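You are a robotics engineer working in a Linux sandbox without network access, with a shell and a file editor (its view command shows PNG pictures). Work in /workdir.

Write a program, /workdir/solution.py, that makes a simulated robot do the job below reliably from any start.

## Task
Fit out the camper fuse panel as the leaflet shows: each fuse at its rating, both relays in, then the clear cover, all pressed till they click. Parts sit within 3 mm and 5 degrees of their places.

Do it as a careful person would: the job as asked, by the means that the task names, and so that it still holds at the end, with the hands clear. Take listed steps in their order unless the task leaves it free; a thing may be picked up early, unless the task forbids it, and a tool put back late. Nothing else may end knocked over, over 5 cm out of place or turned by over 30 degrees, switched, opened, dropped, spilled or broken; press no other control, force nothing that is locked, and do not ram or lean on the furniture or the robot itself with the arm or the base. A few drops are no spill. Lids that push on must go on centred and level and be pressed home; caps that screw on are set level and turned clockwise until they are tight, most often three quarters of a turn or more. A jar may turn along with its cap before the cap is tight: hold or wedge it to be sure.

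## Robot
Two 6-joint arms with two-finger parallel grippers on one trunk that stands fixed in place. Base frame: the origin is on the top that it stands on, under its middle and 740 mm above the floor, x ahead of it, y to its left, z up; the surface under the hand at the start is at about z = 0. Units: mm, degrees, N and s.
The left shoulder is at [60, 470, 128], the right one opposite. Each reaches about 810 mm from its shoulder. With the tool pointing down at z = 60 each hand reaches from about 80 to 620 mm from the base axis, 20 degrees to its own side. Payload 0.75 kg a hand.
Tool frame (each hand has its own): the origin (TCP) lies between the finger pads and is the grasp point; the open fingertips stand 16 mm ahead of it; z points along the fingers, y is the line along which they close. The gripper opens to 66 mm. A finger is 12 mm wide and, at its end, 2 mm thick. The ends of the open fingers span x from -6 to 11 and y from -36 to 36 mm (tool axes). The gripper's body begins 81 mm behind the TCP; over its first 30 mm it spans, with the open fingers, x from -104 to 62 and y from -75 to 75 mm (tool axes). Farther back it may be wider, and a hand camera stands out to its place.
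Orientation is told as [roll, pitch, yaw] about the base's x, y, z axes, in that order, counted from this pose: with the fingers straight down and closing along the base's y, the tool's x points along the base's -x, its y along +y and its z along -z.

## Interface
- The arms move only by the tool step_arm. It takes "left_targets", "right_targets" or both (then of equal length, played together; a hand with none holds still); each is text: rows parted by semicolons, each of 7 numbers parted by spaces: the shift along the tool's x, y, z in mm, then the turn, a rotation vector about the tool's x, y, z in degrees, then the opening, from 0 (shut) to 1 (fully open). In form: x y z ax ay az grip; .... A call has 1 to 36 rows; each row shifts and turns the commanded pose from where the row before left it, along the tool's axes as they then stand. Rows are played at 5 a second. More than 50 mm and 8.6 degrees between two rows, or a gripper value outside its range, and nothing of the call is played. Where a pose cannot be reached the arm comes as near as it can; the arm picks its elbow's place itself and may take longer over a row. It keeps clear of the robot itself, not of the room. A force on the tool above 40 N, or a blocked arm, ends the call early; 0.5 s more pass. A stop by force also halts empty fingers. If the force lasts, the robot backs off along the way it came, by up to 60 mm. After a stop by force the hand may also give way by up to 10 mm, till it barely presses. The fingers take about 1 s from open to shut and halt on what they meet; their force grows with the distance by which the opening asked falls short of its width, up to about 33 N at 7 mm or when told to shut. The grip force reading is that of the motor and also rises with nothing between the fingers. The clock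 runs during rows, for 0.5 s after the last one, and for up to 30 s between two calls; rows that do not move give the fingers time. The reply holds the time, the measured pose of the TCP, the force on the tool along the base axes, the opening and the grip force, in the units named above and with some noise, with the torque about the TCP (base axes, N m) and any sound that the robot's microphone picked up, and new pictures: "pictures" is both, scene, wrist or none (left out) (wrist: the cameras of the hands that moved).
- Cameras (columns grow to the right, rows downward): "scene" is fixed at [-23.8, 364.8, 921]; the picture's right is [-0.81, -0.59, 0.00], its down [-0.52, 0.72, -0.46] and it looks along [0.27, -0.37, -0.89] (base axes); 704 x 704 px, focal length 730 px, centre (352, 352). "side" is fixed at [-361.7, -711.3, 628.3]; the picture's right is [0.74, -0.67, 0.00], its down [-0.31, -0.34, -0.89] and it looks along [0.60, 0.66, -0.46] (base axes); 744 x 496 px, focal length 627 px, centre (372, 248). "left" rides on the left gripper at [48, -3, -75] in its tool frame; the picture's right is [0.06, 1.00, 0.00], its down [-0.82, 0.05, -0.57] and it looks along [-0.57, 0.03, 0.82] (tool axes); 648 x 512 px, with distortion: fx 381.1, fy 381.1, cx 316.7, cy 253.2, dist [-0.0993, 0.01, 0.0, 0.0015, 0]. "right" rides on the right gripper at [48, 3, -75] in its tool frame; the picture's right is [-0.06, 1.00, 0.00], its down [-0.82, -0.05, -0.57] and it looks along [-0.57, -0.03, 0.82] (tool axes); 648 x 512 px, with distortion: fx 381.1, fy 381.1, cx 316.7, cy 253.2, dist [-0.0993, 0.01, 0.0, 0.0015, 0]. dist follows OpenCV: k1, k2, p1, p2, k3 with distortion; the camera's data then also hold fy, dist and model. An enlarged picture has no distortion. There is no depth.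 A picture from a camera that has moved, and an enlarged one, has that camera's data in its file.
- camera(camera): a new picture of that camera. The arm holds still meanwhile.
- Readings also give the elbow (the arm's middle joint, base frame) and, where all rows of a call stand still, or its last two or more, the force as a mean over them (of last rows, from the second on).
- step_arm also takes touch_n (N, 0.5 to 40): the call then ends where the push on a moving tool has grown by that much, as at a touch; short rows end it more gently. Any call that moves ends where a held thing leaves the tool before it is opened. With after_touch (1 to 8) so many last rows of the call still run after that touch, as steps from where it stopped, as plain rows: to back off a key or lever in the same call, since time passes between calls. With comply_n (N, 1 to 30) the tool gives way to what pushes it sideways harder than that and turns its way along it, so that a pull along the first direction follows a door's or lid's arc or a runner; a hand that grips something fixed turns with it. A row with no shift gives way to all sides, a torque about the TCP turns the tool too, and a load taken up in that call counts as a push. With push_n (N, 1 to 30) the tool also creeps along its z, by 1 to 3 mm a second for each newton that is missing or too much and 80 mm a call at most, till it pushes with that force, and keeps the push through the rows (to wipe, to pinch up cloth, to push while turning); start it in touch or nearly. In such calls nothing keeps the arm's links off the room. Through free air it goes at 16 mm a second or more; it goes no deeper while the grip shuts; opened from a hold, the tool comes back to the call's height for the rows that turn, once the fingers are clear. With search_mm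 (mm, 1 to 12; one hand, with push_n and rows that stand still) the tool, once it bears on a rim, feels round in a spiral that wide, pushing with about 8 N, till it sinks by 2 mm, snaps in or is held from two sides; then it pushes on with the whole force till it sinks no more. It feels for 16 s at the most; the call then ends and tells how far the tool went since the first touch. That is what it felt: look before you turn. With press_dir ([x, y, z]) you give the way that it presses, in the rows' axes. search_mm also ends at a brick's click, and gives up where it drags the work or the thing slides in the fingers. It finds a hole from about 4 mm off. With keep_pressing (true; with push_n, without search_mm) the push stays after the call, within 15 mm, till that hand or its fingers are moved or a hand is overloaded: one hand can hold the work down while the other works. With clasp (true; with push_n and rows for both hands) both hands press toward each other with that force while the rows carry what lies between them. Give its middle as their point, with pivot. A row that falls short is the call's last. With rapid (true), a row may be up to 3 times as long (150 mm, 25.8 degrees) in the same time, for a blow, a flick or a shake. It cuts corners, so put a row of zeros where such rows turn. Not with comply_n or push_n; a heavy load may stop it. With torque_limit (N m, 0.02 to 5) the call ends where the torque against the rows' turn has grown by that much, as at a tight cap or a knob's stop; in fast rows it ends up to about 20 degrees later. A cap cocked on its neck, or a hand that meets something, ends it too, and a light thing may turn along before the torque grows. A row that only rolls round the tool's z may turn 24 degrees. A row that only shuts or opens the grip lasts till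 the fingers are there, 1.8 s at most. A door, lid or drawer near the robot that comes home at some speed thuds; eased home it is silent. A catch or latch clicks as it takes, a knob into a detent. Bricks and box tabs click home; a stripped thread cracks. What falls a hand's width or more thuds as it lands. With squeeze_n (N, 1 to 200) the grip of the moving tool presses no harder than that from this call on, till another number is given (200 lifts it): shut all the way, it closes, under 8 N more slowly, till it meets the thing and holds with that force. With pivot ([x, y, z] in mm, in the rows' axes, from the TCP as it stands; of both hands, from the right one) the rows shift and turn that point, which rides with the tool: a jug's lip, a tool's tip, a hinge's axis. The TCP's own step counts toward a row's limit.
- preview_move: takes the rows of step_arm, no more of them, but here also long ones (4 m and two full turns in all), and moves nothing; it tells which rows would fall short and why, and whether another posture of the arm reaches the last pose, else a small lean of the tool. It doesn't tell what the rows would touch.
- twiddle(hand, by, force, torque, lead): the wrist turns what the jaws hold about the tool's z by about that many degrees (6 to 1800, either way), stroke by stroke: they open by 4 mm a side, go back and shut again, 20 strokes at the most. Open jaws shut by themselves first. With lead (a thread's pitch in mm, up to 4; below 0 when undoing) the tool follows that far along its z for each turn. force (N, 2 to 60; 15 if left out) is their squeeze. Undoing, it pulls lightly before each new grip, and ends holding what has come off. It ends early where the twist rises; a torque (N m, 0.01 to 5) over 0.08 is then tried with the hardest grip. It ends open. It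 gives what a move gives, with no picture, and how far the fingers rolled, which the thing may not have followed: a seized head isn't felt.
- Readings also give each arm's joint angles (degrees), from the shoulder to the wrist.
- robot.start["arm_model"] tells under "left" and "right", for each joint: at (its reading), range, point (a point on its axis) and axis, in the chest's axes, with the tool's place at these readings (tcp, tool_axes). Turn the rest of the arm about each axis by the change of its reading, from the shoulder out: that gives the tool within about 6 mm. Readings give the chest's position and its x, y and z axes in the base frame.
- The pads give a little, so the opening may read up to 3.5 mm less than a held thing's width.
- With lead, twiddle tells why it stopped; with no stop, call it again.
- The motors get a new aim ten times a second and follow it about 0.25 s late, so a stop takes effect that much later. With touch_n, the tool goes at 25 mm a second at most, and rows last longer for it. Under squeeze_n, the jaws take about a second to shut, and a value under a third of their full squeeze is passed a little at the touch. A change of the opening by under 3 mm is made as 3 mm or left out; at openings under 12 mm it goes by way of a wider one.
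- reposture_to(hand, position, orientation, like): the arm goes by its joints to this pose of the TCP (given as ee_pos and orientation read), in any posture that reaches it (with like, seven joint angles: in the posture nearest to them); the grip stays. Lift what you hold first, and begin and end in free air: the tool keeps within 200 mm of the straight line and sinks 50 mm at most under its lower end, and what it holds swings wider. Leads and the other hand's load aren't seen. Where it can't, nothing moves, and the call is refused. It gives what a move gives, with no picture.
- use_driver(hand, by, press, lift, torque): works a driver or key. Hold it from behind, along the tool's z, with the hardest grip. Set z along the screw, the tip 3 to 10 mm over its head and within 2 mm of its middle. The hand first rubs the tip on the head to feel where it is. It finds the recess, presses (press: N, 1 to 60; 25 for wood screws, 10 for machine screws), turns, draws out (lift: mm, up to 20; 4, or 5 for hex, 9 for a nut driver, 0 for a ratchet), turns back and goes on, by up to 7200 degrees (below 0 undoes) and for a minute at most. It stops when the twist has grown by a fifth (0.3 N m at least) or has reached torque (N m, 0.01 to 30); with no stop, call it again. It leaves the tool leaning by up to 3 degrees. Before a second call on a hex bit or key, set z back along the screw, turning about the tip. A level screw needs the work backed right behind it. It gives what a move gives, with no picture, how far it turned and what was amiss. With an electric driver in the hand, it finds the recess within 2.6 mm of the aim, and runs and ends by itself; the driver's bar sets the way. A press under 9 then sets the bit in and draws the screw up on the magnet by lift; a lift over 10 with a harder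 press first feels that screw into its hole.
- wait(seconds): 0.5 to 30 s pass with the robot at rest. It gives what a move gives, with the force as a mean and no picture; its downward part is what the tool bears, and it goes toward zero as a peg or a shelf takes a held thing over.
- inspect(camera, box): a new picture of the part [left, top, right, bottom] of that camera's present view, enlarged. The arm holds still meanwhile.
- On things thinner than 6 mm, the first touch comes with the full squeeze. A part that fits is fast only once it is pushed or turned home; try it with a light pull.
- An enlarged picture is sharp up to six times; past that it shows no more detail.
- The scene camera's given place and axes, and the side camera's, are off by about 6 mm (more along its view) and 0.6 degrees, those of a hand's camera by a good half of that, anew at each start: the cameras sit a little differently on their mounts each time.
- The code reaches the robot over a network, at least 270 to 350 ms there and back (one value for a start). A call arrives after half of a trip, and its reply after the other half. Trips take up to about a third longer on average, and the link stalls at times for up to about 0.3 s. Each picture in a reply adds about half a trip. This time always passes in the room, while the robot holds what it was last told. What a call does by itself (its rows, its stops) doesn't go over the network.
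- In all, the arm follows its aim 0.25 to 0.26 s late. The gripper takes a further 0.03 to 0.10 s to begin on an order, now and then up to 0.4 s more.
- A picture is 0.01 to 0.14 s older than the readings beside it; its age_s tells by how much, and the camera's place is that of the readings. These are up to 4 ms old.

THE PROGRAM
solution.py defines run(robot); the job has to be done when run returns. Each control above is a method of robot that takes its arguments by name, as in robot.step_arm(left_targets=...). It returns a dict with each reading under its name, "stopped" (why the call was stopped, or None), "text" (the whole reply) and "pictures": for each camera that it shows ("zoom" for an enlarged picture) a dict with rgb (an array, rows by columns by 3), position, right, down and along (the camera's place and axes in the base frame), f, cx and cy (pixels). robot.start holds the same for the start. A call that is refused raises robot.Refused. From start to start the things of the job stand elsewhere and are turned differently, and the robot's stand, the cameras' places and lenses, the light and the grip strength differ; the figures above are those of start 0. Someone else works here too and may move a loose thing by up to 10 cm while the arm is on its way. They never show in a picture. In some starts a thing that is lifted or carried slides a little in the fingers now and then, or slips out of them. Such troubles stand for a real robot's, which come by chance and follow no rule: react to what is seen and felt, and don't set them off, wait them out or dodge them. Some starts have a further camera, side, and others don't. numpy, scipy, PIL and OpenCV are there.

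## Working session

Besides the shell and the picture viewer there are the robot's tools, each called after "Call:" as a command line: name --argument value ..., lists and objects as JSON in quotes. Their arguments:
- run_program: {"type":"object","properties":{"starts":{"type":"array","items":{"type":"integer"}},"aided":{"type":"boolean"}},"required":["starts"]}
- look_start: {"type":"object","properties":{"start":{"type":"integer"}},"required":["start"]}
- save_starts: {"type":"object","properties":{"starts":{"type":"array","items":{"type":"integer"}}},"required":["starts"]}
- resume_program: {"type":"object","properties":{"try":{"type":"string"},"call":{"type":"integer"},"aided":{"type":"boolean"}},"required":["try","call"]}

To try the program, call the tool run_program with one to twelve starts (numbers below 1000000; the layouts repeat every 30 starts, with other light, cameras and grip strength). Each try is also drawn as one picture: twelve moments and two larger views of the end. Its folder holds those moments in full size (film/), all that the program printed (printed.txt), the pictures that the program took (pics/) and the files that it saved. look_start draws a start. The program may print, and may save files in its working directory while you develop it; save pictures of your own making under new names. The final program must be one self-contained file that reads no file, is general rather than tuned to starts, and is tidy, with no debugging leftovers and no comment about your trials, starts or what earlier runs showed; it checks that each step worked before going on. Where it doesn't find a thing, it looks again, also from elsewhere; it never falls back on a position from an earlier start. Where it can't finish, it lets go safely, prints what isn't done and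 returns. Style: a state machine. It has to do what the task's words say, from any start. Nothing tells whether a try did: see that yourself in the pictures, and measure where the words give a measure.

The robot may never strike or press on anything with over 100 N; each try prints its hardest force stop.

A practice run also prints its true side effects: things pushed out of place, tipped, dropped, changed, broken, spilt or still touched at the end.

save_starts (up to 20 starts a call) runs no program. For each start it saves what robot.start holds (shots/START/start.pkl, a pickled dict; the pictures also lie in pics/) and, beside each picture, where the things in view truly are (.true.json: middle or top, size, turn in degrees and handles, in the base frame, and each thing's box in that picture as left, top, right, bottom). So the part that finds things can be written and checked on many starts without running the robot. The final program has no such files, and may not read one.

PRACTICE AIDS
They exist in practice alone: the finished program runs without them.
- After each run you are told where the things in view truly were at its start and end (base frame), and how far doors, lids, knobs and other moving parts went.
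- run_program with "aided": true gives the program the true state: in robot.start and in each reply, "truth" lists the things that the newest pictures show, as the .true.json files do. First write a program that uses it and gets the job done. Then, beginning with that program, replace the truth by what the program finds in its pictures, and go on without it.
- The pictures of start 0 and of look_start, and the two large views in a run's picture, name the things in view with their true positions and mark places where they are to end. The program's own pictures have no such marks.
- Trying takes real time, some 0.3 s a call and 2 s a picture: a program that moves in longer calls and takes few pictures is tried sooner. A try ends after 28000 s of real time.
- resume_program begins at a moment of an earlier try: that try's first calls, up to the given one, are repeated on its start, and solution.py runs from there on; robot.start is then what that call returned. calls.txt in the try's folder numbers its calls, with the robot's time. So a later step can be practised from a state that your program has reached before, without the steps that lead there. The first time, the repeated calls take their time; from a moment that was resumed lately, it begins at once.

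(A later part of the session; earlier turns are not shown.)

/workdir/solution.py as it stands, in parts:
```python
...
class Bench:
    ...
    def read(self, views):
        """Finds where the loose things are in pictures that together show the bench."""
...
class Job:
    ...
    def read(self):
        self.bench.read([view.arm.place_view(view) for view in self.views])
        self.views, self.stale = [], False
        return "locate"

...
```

```bash
cd /workdir && : > e.py && sh mk.sh && wc -l src/*.py dev.py solution.py && python -c "import ast;ast.parse(open('solution.py').read())" && cat mk.sh && ls
```

```text
    73 src/a_geom.py
   148 src/b_view.py
   119 src/c_panel.py
   212 src/d_shape.py
    63 src/e_colour.py
    42 src/f_parts.py
   269 src/g_find.py
    78 src/h_kin.py
   263 src/i_arm.py
    38 src/j_room.py
   135 src/k_bench.py
   195 src/l_plan.py
   122 src/m_moves.py
   378 src/n_job.py
   132 dev.py
  2267 solution.py
  4534 total
cat src/[a-y]_*.py dev.py ${1:-e.py} > solution.py
base.py
dev.py
dev_old.py
e.py
e_drop.py
ed.py
lib.py
m1.py
m2.py
m3.py
m4.py
m5.py
mk.sh
p1.py
pics
reg.pkl
reg.py
rel.pkl
runs
shots
show.py
sm.py
solution.py
src
src_bak1
src_bak2
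src_bak3
start0
t1.py
t10.py
t11.py
t12.py
t13.py
t14.py
t15.py
t16.py
t17.py
t18.py
t19.py
t2.py
t20.py
t21.py
t22.py
t23.py
t24.py
t25.py
t26.py
t27.py
t28.py
t29.py
t3.py
t30.py
t31.py
t32.py
t33.py
t34.py
t35.py
t36.py
t37.py
t38.py
t39.py
t4.py
t40.py
t41.py
t42.py
t43.py
t44.py
t45.py
t46.py
t47.py
t4b.py
t5.py
t6.py
t7.py
t8.py
t9.py
v
```

Call:
run_program --starts '[13,21,15,17,18,19,20,22]' --aided true

```text
start 13: the program ran to its end; ended at 770 s after 398 calls; force stops 0; side effects: none; picture: runs/041_start13/film.png
truly, at the start (base frame, mm): blue blade fuse middle [317.0, 240.0, 24.0], turned -98.0 degrees; yellow blade fuse middle [312.0, 200.0, 24.0], turned -98.0 degrees; orange blade fuse middle [301.0, 121.0, 24.0], turned -98.0 degrees; green blade fuse middle [296.0, 81.0, 24.0], turned -98.0 degrees; red blade fuse middle [291.0, 41.0, 24.0], turned -98.0 degrees; cube relay middle [141.0, -96.0, 14.0], turned -89.0 degrees; cube relay middle [256.0, -237.0, 14.0], turned -28.0 degrees; clear fuse cover middle [492.0, -367.0, 20.0], turned -19.0 degrees; purple blade fuse middle [307.0, 160.0, 24.0], turned -98.0 degrees; fuse holder middle [304.0, 140.0, 10.0], turned -98.0 degrees; relay holder middle [275.0, -125.0, 10.0], turned -90.0 degrees; leaflet middle [602.0, 63.0, 133.0], turned -99.0 degrees
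truly, at the end (base frame, mm): blue blade fuse middle [400.0, -40.0, 34.0], turned -90.0 degrees; yellow blade fuse middle [400.0, -9.0, 35.0], turned -90.0 degrees; orange blade fuse middle [400.0, -71.0, 35.0], turned -90.0 degrees; green blade fuse middle [400.0, 53.0, 34.0], turned -90.0 degrees; red blade fuse middle [400.0, 22.0, 34.0], turned -90.0 degrees; cube relay middle [400.0, -150.0, 37.0], turned -90.0 degrees; cube relay middle [400.0, -110.0, 37.0], turned -90.0 degrees; clear fuse cover middle [400.0, -50.0, 42.0], turned -90.0 degrees; purple blade fuse middle [305.0, 164.0, 24.0], turned -98.0 degrees; safety goggles middle [670.0, -550.0, 37.0], turned -76.0 degrees; fuse holder middle [302.0, 144.0, 10.0], turned -98.0 degrees; relay holder middle [275.0, -125.0, 10.0], turned -90.0 degrees

start 21: the program ran to its end; ended at 893 s after 444 calls; force stops 0; side effects: none; picture: runs/041_start21/film.png
truly, at the start (base frame, mm): blue blade fuse middle [250.0, 223.0, 24.0], turned -78.0 degrees; yellow blade fuse middle [258.0, 184.0, 24.0], turned -78.0 degrees; orange blade fuse middle [275.0, 106.0, 24.0], turned -78.0 degrees; green blade fuse middle [283.0, 67.0, 24.0], turned -78.0 degrees; red blade fuse middle [291.0, 28.0, 24.0], turned -78.0 degrees; cube relay middle [188.0, -147.0, 14.0], turned 45.0 degrees; cube relay middle [215.0, -219.0, 14.0], turned -87.0 degrees; clear fuse cover middle [454.0, -341.0, 20.0], turned 150.0 degrees; relay holder middle [275.0, -125.0, 10.0], turned -90.0 degrees; purple blade fuse middle [266.0, 145.0, 24.0], turned -78.0 degrees; fuse holder middle [271.0, 125.0, 10.0], turned -78.0 degrees; leaflet middle [642.0, -20.0, 133.0], turned -83.0 degrees
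truly, at the end (base frame, mm): blue blade fuse middle [400.0, -40.0, 34.0], turned 90.0 degrees; yellow blade fuse middle [400.0, -9.0, 34.0], turned 90.0 degrees; orange blade fuse middle [400.0, -71.0, 35.0], turned -90.0 degrees; green blade fuse middle [400.0, 53.0, 34.0], turned 90.0 degrees; red blade fuse middle [400.0, 22.0, 34.0], turned -90.0 degrees; cube relay middle [400.0, -110.0, 37.0], turned -90.0 degrees; cube relay middle [400.0, -150.0, 37.0], turned -90.0 degrees; clear fuse cover middle [400.0, -50.0, 42.0], turned 90.0 degrees; purple blade fuse middle [266.0, 145.0, 24.0], turned -78.0 degrees; safety goggles middle [670.0, -550.0, 37.0], turned -76.0 degrees; relay holder middle [275.0, -125.0, 10.0], turned -90.0 degrees; fuse holder middle [270.0, 125.0, 10.0], turned -78.0 degrees

start 15: the program ran to its end; ended at 988 s after 449 calls; force stops 0; side effects: none; picture: runs/041_start15/film.png
truly, at the start (base frame, mm): blue blade fuse middle [199.0, 241.0, 24.0], turned -93.0 degrees; yellow blade fuse middle [196.0, 202.0, 24.0], turned -93.0 degrees; orange blade fuse middle [192.0, 122.0, 24.0], turned -93.0 degrees; green blade fuse middle [190.0, 82.0, 24.0], turned -93.0 degrees; red blade fuse middle [188.0, 42.0, 24.0], turned -93.0 degrees; cube relay middle [155.0, -101.0, 14.0], turned 162.0 degrees; cube relay middle [276.0, 9.0, 14.0], turned -93.0 degrees; clear fuse cover middle [319.0, -329.0, 20.0], turned 3.0 degrees; leaflet middle [506.0, -26.0, 133.0], turned -84.0 degrees; relay holder middle [225.0, -125.0, 10.0], turned -90.0 degrees; purple blade fuse middle [194.0, 162.0, 24.0], turned -93.0 degrees; fuse holder middle [193.0, 142.0, 10.0], turned -93.0 degrees
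truly, at the end (base frame, mm): blue blade fuse middle [350.0, -40.0, 34.0], turned 90.0 degrees; yellow blade fuse middle [350.0, -9.0, 34.0], turned -90.0 degrees; orange blade fuse middle [350.0, -71.0, 34.0], turned 90.0 degrees; green blade fuse middle [350.0, 53.0, 34.0], turned -90.0 degrees; red blade fuse middle [350.0, 22.0, 34.0], turned 90.0 degrees; cube relay middle [350.0, -110.0, 37.0], turned -90.0 degrees; cube relay middle [350.0, -150.0, 38.0], turned -90.0 degrees; clear fuse cover middle [350.0, -50.0, 42.0], turned -90.0 degrees; safety goggles middle [620.0, -550.0, 37.0], turned -76.0 degrees; purple blade fuse middle [195.0, 163.0, 24.0], turned -93.0 degrees; padlock middle [640.0, 470.0, 8.0], turned -50.0 degrees; fuse holder middle [194.0, 144.0, 10.0], turned -93.0 degrees

start 17: the program ran to its end; ended at 987 s after 475 calls; force stops 1, the hardest at 40 N; side effects: none; picture: runs/041_start17/film.png
truly, at the start (base frame, mm): blue blade fuse middle [224.0, 287.0, 24.0], turned -79.0 degrees; yellow blade fuse middle [231.0, 248.0, 24.0], turned -79.0 degrees; orange blade fuse middle [247.0, 169.0, 24.0], turned -79.0 degrees; green blade fuse middle [255.0, 130.0, 24.0], turned -79.0 degrees; red blade fuse middle [263.0, 91.0, 24.0], turned -79.0 degrees; cube relay middle [241.0, 24.0, 14.0], turned 99.0 degrees; cube relay middle [333.0, -198.0, 14.0], turned -125.0 degrees; clear fuse cover middle [357.0, -319.0, 20.0], turned 163.0 degrees; purple blade fuse middle [239.0, 209.0, 24.0], turned -79.0 degrees; relay holder middle [275.0, -75.0, 10.0], turned -90.0 degrees; fuse holder middle [243.0, 189.0, 10.0], turned -79.0 degrees; leaflet middle [609.0, 56.0, 133.0], turned -103.0 degrees
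truly, at the end (base frame, mm): blue blade fuse middle [400.0, 10.0, 34.0], turned -90.0 degrees; yellow blade fuse middle [400.0, 41.0, 35.0], turned -90.0 degrees; orange blade fuse middle [400.0, -21.0, 35.0], turned 90.0 degrees; green blade fuse middle [400.0, 103.0, 34.0], turned 90.0 degrees; red blade fuse middle [400.0, 72.0, 34.0], turned 90.0 degrees; cube relay middle [400.0, -60.0, 37.0], turned -90.0 degrees; cube relay middle [400.0, -100.0, 38.0], turned -90.0 degrees; clear fuse cover middle [400.0, 0.0, 42.0], turned -90.0 degrees; purple blade fuse middle [239.0, 209.0, 24.0], turned -79.0 degrees; fuse holder middle [243.0, 190.0, 10.0], turned -79.0 degrees; safety goggles middle [670.0, -500.0, 37.0], turned -76.0 degrees

start 18: the program ran to its end; ended at 1327 s after 604 calls; force stops 0; side effects: none; picture: runs/041_start18/film.png
truly, at the start (base frame, mm): blue blade fuse middle [264.0, 228.0, 24.0], turned -84.0 degrees; yellow blade fuse middle [268.0, 189.0, 24.0], turned -84.0 degrees; orange blade fuse middle [277.0, 109.0, 24.0], turned -84.0 degrees; green blade fuse middle [282.0, 69.0, 24.0], turned -84.0 degrees; red blade fuse middle [286.0, 30.0, 24.0], turned -84.0 degrees; cube relay middle [197.0, -77.0, 14.0], turned 137.0 degrees; cube relay middle [301.0, -70.0, 14.0], turned -82.0 degrees; clear fuse cover middle [284.0, -422.0, 20.0], turned -93.0 degrees; purple blade fuse middle [273.0, 149.0, 24.0], turned -84.0 degrees; fuse holder middle [275.0, 129.0, 10.0], turned -84.0 degrees; relay holder middle [275.0, -175.0, 10.0], turned -90.0 degrees; leaflet middle [632.0, 60.0, 133.0], turned -77.0 degrees
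truly, at the end (base frame, mm): blue blade fuse middle [400.0, -90.0, 34.0], turned 90.0 degrees; yellow blade fuse middle [400.0, -59.0, 34.0], turned 90.0 degrees; orange blade fuse middle [400.0, -121.0, 35.0], turned 90.0 degrees; green blade fuse middle [400.0, 3.0, 35.0], turned 90.0 degrees; red blade fuse middle [400.0, -28.0, 35.0], turned -90.0 degrees; cube relay middle [400.0, -160.0, 37.0], turned -90.0 degrees; cube relay middle [400.0, -200.0, 37.0], turned -90.0 degrees; clear fuse cover middle [400.0, -100.0, 42.0], turned 90.0 degrees; relay holder middle [275.0, -175.0, 10.0], turned -90.0 degrees; purple blade fuse middle [274.0, 148.0, 24.0], turned -83.0 degrees; fuse holder middle [277.0, 128.0, 10.0], turned -83.0 degrees; safety goggles middle [670.0, -600.0, 37.0], turned -76.0 degrees

start 19: the program ran to its end; ended at 921 s after 459 calls; force stops 0; side effects: none; picture: runs/041_start19/film.png
truly, at the start (base frame, mm): blue blade fuse middle [256.0, 218.0, 24.0], turned -101.0 degrees; yellow blade fuse middle [249.0, 178.0, 24.0], turned -101.0 degrees; orange blade fuse middle [234.0, 100.0, 24.0], turned -101.0 degrees; green blade fuse middle [227.0, 61.0, 24.0], turned -101.0 degrees; red blade fuse middle [219.0, 21.0, 24.0], turned -101.0 degrees; cube relay middle [124.0, -85.0, 14.0], turned -136.0 degrees; cube relay middle [320.0, -233.0, 14.0], turned -82.0 degrees; clear fuse cover middle [435.0, -378.0, 20.0], turned 164.0 degrees; purple blade fuse middle [242.0, 139.0, 24.0], turned -101.0 degrees; fuse holder middle [238.0, 120.0, 10.0], turned -101.0 degrees; relay holder middle [225.0, -125.0, 10.0], turned -90.0 degrees; leaflet middle [541.0, -37.0, 133.0], turned -86.0 degrees
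truly, at the end (base frame, mm): blue blade fuse middle [350.0, -40.0, 35.0], turned -90.0 degrees; yellow blade fuse middle [350.0, -9.0, 35.0], turned -90.0 degrees; orange blade fuse middle [350.0, -71.0, 34.0], turned 90.0 degrees; green blade fuse middle [350.0, 53.0, 35.0], turned -90.0 degrees; red blade fuse middle [350.0, 22.0, 34.0], turned -90.0 degrees; cube relay middle [350.0, -110.0, 37.0], turned -90.0 degrees; cube relay middle [349.0, -150.0, 38.0], turned -90.0 degrees; clear fuse cover middle [350.0, -50.0, 42.0], turned 90.0 degrees; safety goggles middle [620.0, -550.0, 37.0], turned -76.0 degrees; purple blade fuse middle [242.0, 140.0, 24.0], turned -101.0 degrees; relay holder middle [225.0, -125.0, 10.0], turned -90.0 degrees

start 20: the program ran to its end; ended at 1296 s after 593 calls; force stops 1, the hardest at 40 N; side effects: none; picture: runs/041_start20/film.png
truly, at the start (base frame, mm): blue blade fuse middle [133.0, 170.0, 24.0], turned -73.0 degrees; yellow blade fuse middle [144.0, 132.0, 24.0], turned -73.0 degrees; orange blade fuse middle [168.0, 56.0, 24.0], turned -73.0 degrees; green blade fuse middle [180.0, 17.0, 24.0], turned -73.0 degrees; red blade fuse middle [192.0, -21.0, 24.0], turned -73.0 degrees; cube relay middle [192.0, -157.0, 14.0], turned 124.0 degrees; cube relay middle [293.0, -206.0, 14.0], turned -29.0 degrees; clear fuse cover middle [387.0, -332.0, 20.0], turned 148.0 degrees; relay holder middle [275.0, -75.0, 10.0], turned -90.0 degrees; purple blade fuse middle [156.0, 94.0, 24.0], turned -73.0 degrees; leaflet middle [570.0, 11.0, 133.0], turned -94.0 degrees; fuse holder middle [162.0, 75.0, 10.0], turned -73.0 degrees
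truly, at the end (base frame, mm): blue blade fuse middle [400.0, 10.0, 34.0], turned -90.0 degrees; yellow blade fuse middle [400.0, 41.0, 34.0], turned 90.0 degrees; orange blade fuse middle [400.0, -21.0, 35.0], turned 90.0 degrees; green blade fuse middle [400.0, 103.0, 35.0], turned 90.0 degrees; red blade fuse middle [400.0, 72.0, 34.0], turned 90.0 degrees; cube relay middle [400.0, -100.0, 37.0], turned -91.0 degrees; cube relay middle [400.0, -60.0, 37.0], turned -90.0 degrees; clear fuse cover middle [400.0, 0.0, 43.0], turned -90.0 degrees; safety goggles middle [670.0, -500.0, 37.0], turned -76.0 degrees
Not done: cover

start 22: the program ran to its end; ended at 883 s after 433 calls; force stops 0; side effects: none; picture: runs/041_start22/film.png
truly, at the start (base frame, mm): blue blade fuse middle [331.0, 178.0, 24.0], turned -114.0 degrees; yellow blade fuse middle [315.0, 141.0, 24.0], turned -114.0 degrees; orange blade fuse middle [283.0, 68.0, 24.0], turned -114.0 degrees; green blade fuse middle [267.0, 31.0, 24.0], turned -114.0 degrees; red blade fuse middle [251.0, -6.0, 24.0], turned -114.0 degrees; cube relay middle [119.0, -68.0, 14.0], turned -74.0 degrees; cube relay middle [275.0, -157.0, 27.0], turned -90.0 degrees; clear fuse cover middle [419.0, -310.0, 20.0], turned -37.0 degrees; purple blade fuse middle [299.0, 104.0, 24.0], turned -114.0 degrees; fuse holder middle [291.0, 86.0, 10.0], turned -114.0 degrees; relay holder middle [275.0, -125.0, 10.0], turned -90.0 degrees; leaflet middle [584.0, 48.0, 133.0], turned -99.0 degrees
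truly, at the end (base frame, mm): blue blade fuse middle [400.0, -40.0, 34.0], turned -90.0 degrees; yellow blade fuse middle [400.0, -9.0, 35.0], turned 90.0 degrees; orange blade fuse middle [400.0, -71.0, 34.0], turned -90.0 degrees; green blade fuse middle [400.0, 53.0, 35.0], turned -90.0 degrees; red blade fuse middle [400.0, 22.0, 34.0], turned 90.0 degrees; cube relay middle [400.0, -150.0, 37.0], turned -91.0 degrees; cube relay middle [400.0, -111.0, 38.0], turned -90.0 degrees; clear fuse cover middle [400.0, -50.0, 42.0], turned -90.0 degrees; safety goggles middle [670.0, -550.0, 37.0], turned -76.0 degrees; purple blade fuse middle [297.0, 105.0, 24.0], turned -113.0 degrees; relay holder middle [275.0, -125.0, 10.0], turned -90.0 degrees
```

```bash
cd /workdir && cat src/a_geom.py src/b_view.py src/c_panel.py src/d_shape.py
```

```text
import collections
import copy
import functools
import itertools

import cv2
import numpy as np
from scipy.ndimage import binary_fill_holes
from scipy.optimize import least_squares
from scipy.spatial.transform import Rotation

# ---------------------------------------------------------------------------
# Poses: 4 x 4 matrices, in mm and degrees
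# ---------------------------------------------------------------------------
inv = np.linalg.inv
norm = np.linalg.norm
TOOL_DOWN = np.diag([-1.0, 1.0, -1.0])
UP = np.array([0.0, 0.0, 1.0])


def rot(vector):
    return Rotation.from_rotvec(np.radians(vector)).as_matrix()


def rotvec(matrix):
    return np.degrees(Rotation.from_matrix(matrix[:3, :3]).as_rotvec())


def frame(turn=(0, 0, 0), shift=(0, 0, 0)):
    """The pose with this turn (a rotation vector or a matrix) and this shift."""
    pose = np.eye(4)
    pose[:3, :3] = turn if np.ndim(turn) == 2 else rot(turn)
    pose[:3, 3] = shift
    return pose


def shift(x=0.0, y=0.0, z=0.0):
    return frame(np.eye(3), (x, y, z))


def flat(x, y, yaw, z=0.0):
    """The pose of something that stands level."""
    return frame((0, 0, yaw), (x, y, z))


def twist(pose):
    """Rotation vector and shift of a pose, as six numbers."""
    return np.r_[rotvec(pose), pose[:3, 3]]


def untwist(six):
    return frame(six[:3], six[3:6])


def apply(pose, points):
    return np.asarray(points, float) @ pose[:3, :3].T + pose[:3, 3]


def yaw_of(pose):
    return np.degrees(np.arctan2(pose[1, 0], pose[0, 0]))


def wrap(angle, period=360.0):
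    return (angle + period / 2) % period - period / 2


def alike(a, b, distance, angle):
    return norm((a - b)[:3, 3]) < distance and norm(rotvec(inv(a) @ b)) < angle


def between(a, b, share):
    return a @ untwist(twist(inv(a) @ b) * share)


# ---------------------------------------------------------------------------
# Pictures, and fitting the edges of a known shape to them
# ---------------------------------------------------------------------------
class View:
    """One picture with its lens; `pose` is where its camera is believed to be."""

    def __init__(self, picture):
        self.rgb = picture["rgb"].astype(np.float32)
        self.grey = self.rgb.mean(axis=2)
        self.size = np.array(self.grey.shape[::-1])
        self.focal = np.array([picture["f"], picture.get("fy", picture["f"])], float)
        self.centre = np.array([picture["cx"], picture["cy"]], float) - 0.5
        self.dist = np.array(picture.get("dist", np.zeros(5)), float)
        axes = np.c_[picture["right"], picture["down"], picture["along"]]
        self.told = frame(Rotation.from_matrix(axes).as_matrix(), picture["position"])
        self.pose = self.told
        self.hidden = np.zeros(self.grey.shape, np.uint8)

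    def project(self, points):
        """Pixels of points that are given in the camera's axes."""
        xy = points[..., :2] / np.maximum(points[..., 2:], 1.0)
        if self.dist.any():
            k1, k2, p1, p2, k3 = self.dist
            x, y = xy[..., 0], xy[..., 1]
            r2 = np.minimum(x * x + y * y, 2.0)
            gain = 1 + r2 * (k1 + r2 * (k2 + r2 * k3))
            xy = np.stack([x * gain + 2 * p1 * x * y + p2 * (r2 + 2 * x * x),
                           y * gain + 2 * p2 * x * y + p1 * (r2 + 2 * y * y)], -1)
        return xy * self.focal + self.centre

    def pixels(self, pose, points):
        """Pixels of the points of a thing with this pose in the room."""
        return self.project(apply(inv(self.pose) @ pose, points))

    def rays(self, pixels):
        pixels = (np.asarray(pixels, float) - self.centre) / self.focal
        xy = cv2.undistortPoints(pixels.reshape(-1, 1, 2), np.eye(3), self.dist)[:, 0]
        return np.c_[xy, np.ones(len(xy))]

    def ground(self, pixels, z):
        """Where the rays through these pixels meet the level z."""
        rays = self.rays(pixels) @ self.pose[:3, :3].T
        eye = self.pose[:3, 3]
        return eye + rays * ((z - eye[2]) / np.minimum(rays[:, 2:], -0.05))

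    def shows(self, pixels, margin=2):
        inside = ((pixels >= margin) & (pixels <= self.size - 1 - margin)).all(-1)
        at = np.clip(np.rint(pixels), 0, self.size - 1).astype(int)
        return inside & (self.hidden[at[..., 1], at[..., 0]] == 0)

    def hide(self, pose, points, margin=0):
        """Marks the hull of these points as something that blocks the view."""
        points = apply(inv(self.pose) @ pose, points)
        shares = np.linspace(0, 0.5, 9)[:, None, None, None]
        points = (points + shares * (points[:, None] - points)).reshape(-1, 3)
        points = points[(points[:, 2] > 5) & (norm(points[:, :2], axis=1) < 1.9 * points[:, 2])]
        if len(points) > 2:
            outline = cv2.convexHull(np.rint(self.project(points)).astype(np.int32))
            cv2.fillConvexPoly(self.hidden, outline, 1)
            cv2.polylines(self.hidden, [outline], True, 1, int(2 * margin) + 1)

    def without(self, pose, points):
        """A copy in which a thing is hidden, if its pose is known."""
        view = copy.copy(self)
        view.hidden = self.hidden.copy()
        if pose is not None:
            view.hide(pose, points, 3)
        return view

    def plan(self, image, pose, xs, ys, z):
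        """The level z of a thing as seen from straight above, and what of it is shown."""
        x, y = np.meshgrid(xs, ys, indexing="ij")
        pixels = self.pixels(pose, np.stack([x, y, np.full_like(x, z)], -1))
        return sample(image, pixels), self.shows(pixels)


def sample(image, pixels):
    pixels = np.asarray(pixels, np.float32)
    grid = pixels if pixels.ndim == 3 else pixels.reshape(-1, 1, 2)
    values = cv2.remap(image, grid, None, cv2.INTER_LINEAR, borderMode=cv2.BORDER_REPLICATE)
    return values.reshape(pixels.shape[:-1] + image.shape[2:])


def blur(image, sigma):
    return cv2.GaussianBlur(image, (0, 0), sigma)


def corners(low, high):
    return np.array(list(itertools.product(*zip(low, high))), float)


def peak_offset(before, at, after):
    """Where the parabola through three samples peaks, from the middle one."""
    return np.clip(0.5 * (before - after) / np.minimum(before - 2 * at + after, -1e-9), -0.5, 0.5)


def outline_points(polygon, spacing, trim=1.0):
    """Points along a closed polygon, and the direction of the side at each."""
    points, directions = [], []
    for a, b in zip(polygon, np.roll(polygon, -1, axis=0)):
        length = norm(b - a)
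        steps = np.linspace(trim, length - trim, max(2, int(length / spacing)))
        points.append(a + np.outer(steps, (b - a) / length))
        directions.append(np.tile((b - a) / length, (len(steps), 1)))
    return np.vstack(points), np.vstack(directions)


def cross_profiles(view, image, pose, points, directions, reach, middle=None):
    """The picture's values across the model's edges; the normals point away from `middle`."""
    pixels = view.pixels(pose, points)
    along = view.pixels(pose, points + 0.1 * directions) - pixels
    along /= np.maximum(norm(along, axis=1, keepdims=True), 1e-9)
    normals = along[:, ::-1] * [1, -1]
    if middle is not None:
        normals *= np.sign(((pixels - view.pixels(pose, middle)) * normals).sum(1))[:, None]
    grid = pixels[:, None] + np.arange(-reach, reach + 1)[:, None] * normals[:, None]
    values = sum(sample(image, grid + side * along[:, None]) for side in (-1.5, 0, 1.5)) / 3
    return pixels, normals, values, view.shows(grid)


def best_steps(strength, shown, least):
    """Offset of the strongest step in each profile (near ones preferred), and if it counts."""
    count = strength.shape[1]
    offsets = np.arange(count) - (count - 1) / 2
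    usable = shown[:, :-2] & shown[:, 2:]
    best = (strength * usable * (1 - 0.4 * (offsets / offsets[-1]) ** 2)).argmax(1)
    at = np.clip(best, 1, count - 2)
    row = np.arange(len(at))
    good = (best == at) & (strength[row, at] > least) & usable[row, at - 1] & usable[row, at + 1]
    return offsets[at] + peak_offset(*(strength[row, at + k] for k in (-1, 0, 1))), good


def solve_pose(view, pose, points, targets, normals, prior, sigma, noise, weights=1.0):
    """Moves a pose till its points lie on the targets along the normals, held by a prior."""
    sigma = np.asarray(sigma, float)
    for _ in range(4):
        def misfit(six):
            return ((view.pixels(pose @ untwist(six), points) - targets) * normals).sum(1) / noise
        error = misfit(np.zeros(6))
        slope = np.stack([(misfit(step) - error) / 1e-3 for step in 1e-3 * np.eye(6)], 1)
        trust = weights / (1 + (error / 2) ** 2)
        firmness = slope.T @ (slope * trust[:, None]) + np.diag(sigma ** -2)
        pull = slope.T @ (trust * error) + twist(inv(prior) @ pose) / sigma ** 2
        pose = pose @ untwist(-np.linalg.solve(firmness, pull))
    error = ((view.pixels(pose, points) - targets) * normals).sum(1)
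    return pose, error, firmness


# ---------------------------------------------------------------------------
# The panel. Its axes: x to the terminals, y toward the first fuse, z up from the bench
# ---------------------------------------------------------------------------
DECK_Z = 29.0
LABEL_Z = 21.0
FUSE_Y = [103.0, 72.0, 41.0, 10.0, -21.0]
RELAY_Y = [-60.0, -100.0]
LABEL = np.array([(x, y, LABEL_Z) for x, y in
                  ((-40.6, -125.1), (-25.5, -125.1), (-25.5, 125.1), (-40.6, 125.1))])
SLOT_SIZES = [(10.7, 3.8), (9.1, 3.8), (3.8, 9.1)]
RELAY_PINS = [(1.0, 8.4, 1), (1.0, -8.4, 1), (-7.8, 0.0, 1), (9.0, 0.0, 2)]
SLOTS = [(x, y, 0) for y in FUSE_Y for x in (-8.35, 8.35)]
SLOTS += [(x, y + dy, kind) for y in RELAY_Y for x, dy, kind in RELAY_PINS]
BLOOM = 0.25  # pixels by which white spreads into black
SLOT_POINTS = np.array([(x, y, DECK_Z) for x, y, _ in SLOTS])


def slot_template(size, scale, softness):
    """The light rim of a slot, as seen from above."""
    x, y = (np.arange(-n, n + 1) / scale for n in ((np.array(size) / 2 + 1.3) * scale).astype(int))

    def fill(inset):
        return np.outer(*(np.clip((s / 2 - inset - abs(v)) * scale + 0.5, 0, 1)
                          for s, v in zip(size, (x, y))))
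    return blur((fill(0) - fill(0.85)).astype(np.float32), softness * scale)


def find_slots(view, pose, reach, scale):
    """Each slot's match with its rim, over a square of this reach round its expected place."""
    steps = int(reach * scale)
    mm_per_pixel = norm((inv(view.pose) @ pose)[:3, 3]) / view.focal[0]
    templates = [slot_template(size, scale, max(0.3, 0.8 * mm_per_pixel)) for size in SLOT_SIZES]
    maps = []
    for x, y, kind in SLOTS:
        template = templates[kind]
        xs, ys = (np.arange(-n, n + 1) / scale for n in np.array(template.shape) // 2 + steps)
        patch, shown = view.plan(view.grey, pose, x + xs, y + ys, DECK_Z)
        match = cv2.matchTemplate(patch, template, cv2.TM_CCOEFF_NORMED)
        contrast = cv2.matchTemplate(patch, template - template.mean(), cv2.TM_CCORR)
        contrast /= template.var() * template.size
        lost = cv2.matchTemplate((~shown).astype(np.float32), np.ones_like(template), cv2.TM_CCORR)
        maps.append(np.where((lost < 0.5) & (contrast > 25), match, 0))
    return np.array(maps)


def vote_panel(view, guess, reach):
    """The guess shifted, turned and drawn nearer or farther, so that most slots match."""
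    maps = np.maximum(find_slots(view, guess, reach, 2) - 0.3, 0)
    maps = [cv2.dilate(m, np.ones((5, 5))) + 0.2 * m for m in maps]
    steps = (np.arange(len(maps[0])) - len(maps[0]) // 2) / 2
    doubt = 0.015 * np.hypot(steps[:, None], steps)
    turns = min(7, int(reach / 5))
    best = (-np.inf,)
    for yaw, zoom in itertools.product(range(-turns, turns + 1), range(-turns, turns + 1, 2)):
        moved = apply(flat(0, 0, yaw), SLOT_POINTS) * (1 + zoom / 100) - SLOT_POINTS
        votes = sum(np.roll(m, np.rint(-2 * way[:2]).astype(int), (0, 1)) for m, way in zip(maps, moved))
        votes = votes - doubt - 0.03 * np.hypot(yaw, zoom)
        r, c = np.unravel_index(votes.argmax(), votes.shape)
        best = max(best, (votes[r, c], steps[r], steps[c], yaw, zoom))
    _, x, y, yaw, zoom = best
    pose = guess @ flat(x, y, yaw)
    return shift(*((view.pose[:3, 3] - apply(pose, DECK_Z * UP)) * zoom / (100 + zoom))) @ pose


def track_panel(view, guess, reach, sigma):
    """The panel's pose from a guess within `reach`; with it the slots seen and the firmness."""
    pose = vote_panel(view, guess, reach)
    edge_points, edge_directions = outline_points(LABEL, 5.0, 2.0)
    pixels_per_mm = view.focal[0] / norm((inv(view.pose) @ pose)[:3, 3])
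    for span, scale, least in ((3.5, 3, 0.55), (1.5, 5, 0.65), (0.8, 6, 0.7)):
        seen, targets = [], []
        for i, match in enumerate(find_slots(view, pose, span, scale)):
            r, c = np.array(np.unravel_index(match[1:-1, 1:-1].argmax(),
                                             np.array(match.shape) - 2)) + 1
            if match[r, c] > least and match[r - 1:r + 2, c - 1:c + 2].min() > 0:
                offset = np.array([r + peak_offset(*match[r - 1:r + 2, c]),
                                   c + peak_offset(*match[r, c - 1:c + 2])]) - len(match) // 2
                seen.append(i)
                targets.append(view.pixels(pose, SLOT_POINTS[i] + np.r_[offset / scale, 0]))
        pixels, normals, values, shown = cross_profiles(
            view, view.grey, pose, edge_points, edge_directions,
            int(max(4, 0.8 * span * pixels_per_mm)), LABEL.mean(0))
        offsets, good = best_steps(values[:, :-2] - values[:, 2:], shown, 35)
        if len(seen) < 2 or good.sum() < 8:
            return None
        points = np.vstack([np.repeat(SLOT_POINTS[seen], 2, axis=0), edge_points[good]])
        targets = np.vstack([np.repeat(targets, 2, axis=0),
                             (pixels + (offsets[:, None] - BLOOM) * normals)[good]])
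        normals = np.vstack([np.tile(np.eye(2), (len(seen), 1)), normals[good]])
        weights = np.r_[np.ones(2 * len(seen)), np.full(good.sum(), 0.3)]
        pose, error, firmness = solve_pose(view, pose, points, targets, normals, guess, sigma,
                                           0.25 * span, weights)
    if np.median(abs(error)) > 0.5 or np.median(abs(error[:2 * len(seen)])) > 0.6:
        return None
    return pose, seen, firmness


def panel_guesses(view, count=3):
    """Likely poses of the panel anywhere on the bench, by its white strip on a black body."""
    cell = 2.0
    light = np.log(blur(view.rgb.min(axis=2), 0.7) + 15)
    x, y = np.meshgrid(np.arange(-44, 27, cell), np.arange(-134, 135, cell), indexing="ij")
    strip = (x > LABEL[0, 0]) & (x < LABEL[1, 0]) & (abs(y) < LABEL[2, 1])
    template = blur(strip.astype(np.float32), 0.7)
    xs, ys = np.arange(-260, 261, cell), np.arange(-460, 461, cell)
    found = []
    for yaw in range(-60, 61, 2):
        grid = flat(330, -50, yaw)
        image, shown = view.plan(light, grid, xs, ys, LABEL_Z)
        image[~shown] = np.median(light)
        match = cv2.matchTemplate(image, template, cv2.TM_CCOEFF_NORMED)
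        contrast = cv2.matchTemplate(image, template - template.mean(), cv2.TM_CCORR)
        match *= np.clip(contrast / (template.var() * template.size), 0, 1)
        r, c = np.unravel_index(match.argmax(), match.shape)
        found.append((match[r, c], grid @ shift(xs[r] - x[0, 0], ys[c] - y[0, 0])))
    found.sort(key=lambda item: -item[0])
    return [pose for score, pose in found[:count] if score > 0.35]


# ---------------------------------------------------------------------------
# Parts as sets of rounded boxes, and fitting them to pictures
# ---------------------------------------------------------------------------
CUBE_TURNS = [frame(turn) for turn in Rotation.create_group("O").as_matrix().round()]


def surface_points(low, high, spacing):
    axes = [np.linspace(a, b, int((b - a) / spacing) + 2) for a, b in zip(low, high)]
    points = np.array(list(itertools.product(*axes)))
    return points[((points == low) | (points == high)).any(axis=1)]


def box_edges(low, high, radius, eye, spacing, creases):
    """Points on a rounded box's outline as seen from `eye`, and their edges' directions.

    With `creases`, the edges between two faces in view count too.
    """
    low, high = np.add(low, radius), np.subtract(high, radius)
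    points, directions = [], []
    for axis in range(3):
        i, j = (axis + 1) % 3, (axis + 2) % 3
        for si, sj in itertools.product((-1, 1), repeat=2):
            corner, outward = np.zeros((2, 3))
            corner[i], corner[j] = (low, high)[si > 0][i], (low, high)[sj > 0][j]
            outward[i], outward[j] = si, sj
            faces = ((eye - corner) * outward > 0).sum()
            if faces == 1:
                across = np.cross(np.eye(3)[axis], eye - corner)
                outward = across * np.sign(across @ outward)
            elif not (faces and creases):
                continue
            count = max(1, int((high[axis] - low[axis]) / spacing))
            steps = low[axis] + (high[axis] - low[axis]) * (np.arange(count) + 0.5) / count
            points.append(corner + radius * outward / norm(outward) + np.outer(steps, np.eye(3)[axis]))
            directions.append(np.tile(np.eye(3)[axis], (count, 1)))
    return np.vstack(points), np.vstack(directions)


def crosses_box(points, eye, low, high):
    """Whether the lines of sight through the points pass through a box."""
    rays = points - eye
    rays[abs(rays) < 1e-9] = 1e-9
    ends = np.sort([(np.array(low) - eye) / rays, (np.array(high) - eye) / rays], axis=0)
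    return ends[0].max(axis=1) < ends[1].min(axis=1)


class Shape:
    """A body of rounded boxes with its origin under its middle, and the pins below it."""

    def __init__(self, boxes, pins=(), mark=None):
        self.boxes, self.pins, self.mark = boxes, pins, mark
        self.points = np.vstack([corners(low, high) for low, high, _ in boxes])
        self.low, self.high = self.points.min(axis=0), self.points.max(axis=0)
        self.middle, self.size = (self.low + self.high) / 2, self.high - self.low
        self.pin_length = max([-low[2] for low, _ in pins], default=0.0)
        self.all_points = np.vstack([self.points] + [corners(*pin) for pin in pins])
        self.travel = self.pin_length or DECK_Z - LABEL_Z
        self.hull = np.vstack([self.all_points, surface_points(self.low, self.high, 30)])
        self.twins = [np.eye(4)] if mark is not None else [np.eye(4), flat(0, 0, 180)]

    def centre(self, pose):
        return apply(pose, self.middle)

    def placed(self, turn, centre):
        """The pose with this turn that has the body's middle at `centre`."""
        return frame(turn[:3, :3], centre) @ shift(*-self.middle)

    def foot(self, pose):
        """The height of the body's lowest point."""
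        return apply(pose, self.points)[:, 2].min()

    def look_alikes(self):
        """The turns about its middle that leave the body's outline about the same."""
        return [turn for turn in CUBE_TURNS
                if abs(abs(turn[:3, :3]) @ self.size - self.size).max() < 4]

    def edges(self, view, pose, spacing, creases=False):
        """Points on the edges in view, the edges' directions, and their boxes' middles."""
        eye = (inv(pose) @ view.pose)[:3, 3]
        found = []
        for box in self.boxes:
            points, directions = box_edges(*box, eye, spacing, creases)
            free = np.ones(len(points), bool)
            for other in self.boxes:
                if other is not box:
                    free &= ~crosses_box(points, eye, other[0], other[1])
            middle = np.tile(np.add(box[0], box[1]) / 2, (len(points), 1))
            found.append(np.hstack([points, directions, middle])[free])
        if creases and self.mark is not None and eye[2] > self.high[2] + 10:
            points, directions = outline_points(self.mark, spacing)
            found.append(np.hstack([points, directions, np.tile(self.mark.mean(0), (len(points), 1))]))
        return np.split(np.vstack(found), 3, axis=1)


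def stencil(size, polygons):
    """An image in which the convex hulls of these sets of pixels are filled."""
    image = np.zeros(size[::-1], np.uint8)
    for pixels in polygons:
        hull = cv2.convexHull(np.rint(np.clip(pixels, -2e3, 2e3) * 8).astype(np.int32))
        cv2.fillConvexPoly(image, hull, 1, cv2.LINE_8, 3)
    return image


def disc(radius):
    return cv2.getStructuringElement(cv2.MORPH_ELLIPSE, (2 * int(radius) + 1,) * 2)


def ramp(values, zero, one):
    return np.clip((values - zero) / (one - zero), 0, 1)


class Finder:
    """Finds a shape in an image that is made from a view. Reaches are in mm."""

    creases = False
    reaches = (2.5, 1.5, 0.8, 0.5, 0.4)

    def __init__(self, view, image, shape):
        self.view, self.image, self.shape = view, image, shape

    def match(self, poses, reach):
        """The best of these poses, each slid across the line of sight, and its score up to 1."""
        view, shape = self.view, self.shape
        centre = shape.centre(poses[0])
        grain = 1.5 if shape.size.max() < 50 else 0.6
        zoom = grain * apply(inv(view.pose), centre)[2] / view.focal[0]
        origin = view.pixels(np.eye(4), centre)
        extent = max(abs(view.pixels(pose, shape.points) - origin).max() for pose in poses)
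        half, slack = int(min(extent * zoom, 250)) + 5, int(reach * grain)
        steps = np.arange(-half - slack, half + slack + 1) / zoom
        grid = origin + np.stack(np.meshgrid(steps, steps), -1)
        evidence = self.evidence(sample(blur(self.image, 0.4 / zoom), grid), view.shows(grid))
        best = (-np.inf, None, None, 1)
        for pose in poses:
            scores, full = self.scores(evidence, pose, 2 * half + 1, lambda points: (
                view.pixels(pose, points) - origin) * zoom + half)
            at = np.unravel_index(scores.argmax(), scores.shape)
            if scores[at] > best[0]:
                best = (scores[at], pose, at, full)
        score, pose, (r, c), full = best
        pixel = view.pixels(pose, shape.middle) + (np.array([c, r]) - slack) / zoom
        depth = apply(inv(view.pose) @ pose, shape.middle)[2]
        return shape.placed(pose, apply(view.pose, view.rays(pixel)[0] * depth)), score / full

    def fit(self, pose, sigma, reaches=None):
        """Fits a pose, turning it about the middle; also gives the share of the edges found."""
        view, shape = self.view, self.shape
        prior = pose = pose @ shift(*shape.middle)
        back = shift(*-shape.middle)
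        pixels_per_mm = view.focal[0] / norm((inv(view.pose) @ pose)[:3, 3])
        for reach in reaches or self.reaches:
            reach = max(3, int(reach * pixels_per_mm))
            points, directions, middles = shape.edges(view, pose @ back, 1.0, self.creases)
            pixels, normals, values, shown = cross_profiles(view, self.image, pose @ back, points,
                                                            directions, reach, middles)
            offsets, good = best_steps(self.strength(values[:, :-2] - values[:, 2:]), shown, 0.12)
            if good.sum() < 12:
                return prior @ back, 0.0
            pose, error, _ = solve_pose(view, pose, points[good] - shape.middle,
                                        (pixels + offsets[:, None] * normals)[good], normals[good],
                                        prior, sigma, 0.12 * reach)
        close = abs(error) < max(1.0, 0.2 * pixels_per_mm)
        return pose @ back, close.sum() / max(shown[:, reach].sum(), 0.5 * len(points))


class AreaFinder(Finder):
    """For an image in which the shape is light and all else is dark."""

    def strength(self, steps):
        return steps

    def evidence(self, patch, shown):
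        return ((2 * patch - 1) * shown).astype(np.float32)

    def scores(self, evidence, pose, size, project):
        inside = stencil((size, size), [project(self.shape.points)])
        around = cv2.dilate(inside, disc(4)) - inside
        filled = cv2.matchTemplate(evidence, inside.astype(np.float32), cv2.TM_CCORR)
        spilt = cv2.matchTemplate(np.maximum(evidence, 0), around.astype(np.float32), cv2.TM_CCORR)
        return filled - 0.5 * spilt, inside.sum()


class EdgeFinder(Finder):
    """For a shape whose faces may be lighter or darker than what lies beside them."""

    creases = True
    reaches = (1.2, 0.8, 0.5, 0.4)
    HEADINGS = np.arange(12) * np.pi / 12

    def __init__(self, view, shape, pose):
        softness = max(0.8, 0.2 * view.focal[0] / norm(shape.centre(pose) - view.pose[:3, 3]))
        self.gain = np.hypot(softness, 1.2)
        super().__init__(view, self.gain * np.log(blur(view.rgb, softness) + 12), shape)

    def strength(self, steps):
        return norm(steps, axis=2)

    def evidence(self, patch, shown):
        """For each heading, how clearly an edge runs that way."""
        down, right = np.gradient(blur(patch, 0.7) / self.gain, axis=(0, 1))
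        slopes = np.array([norm(down * np.cos(a) - right * np.sin(a), axis=2) for a in self.HEADINGS])
        return np.sqrt(ramp(slopes - np.roll(slopes, 6, axis=0), 0.01, 0.12)) * shown

    def scores(self, evidence, pose, size, project):
        points, directions, _ = self.shape.edges(self.view, pose, self.shape.size.max() / 16, True)
        pixels = project(points)
        x, y = (project(points + directions) - pixels).T
        headings = np.rint(np.arctan2(y, x) / self.HEADINGS[1]).astype(int) % 12
        span = evidence.shape[1] - size + 1
        places = np.clip(np.rint(pixels), 0, size - 1).astype(int)
        return sum(evidence[h, r:r + span, c:c + span] for h, (c, r) in zip(headings, places)), len(points)
```

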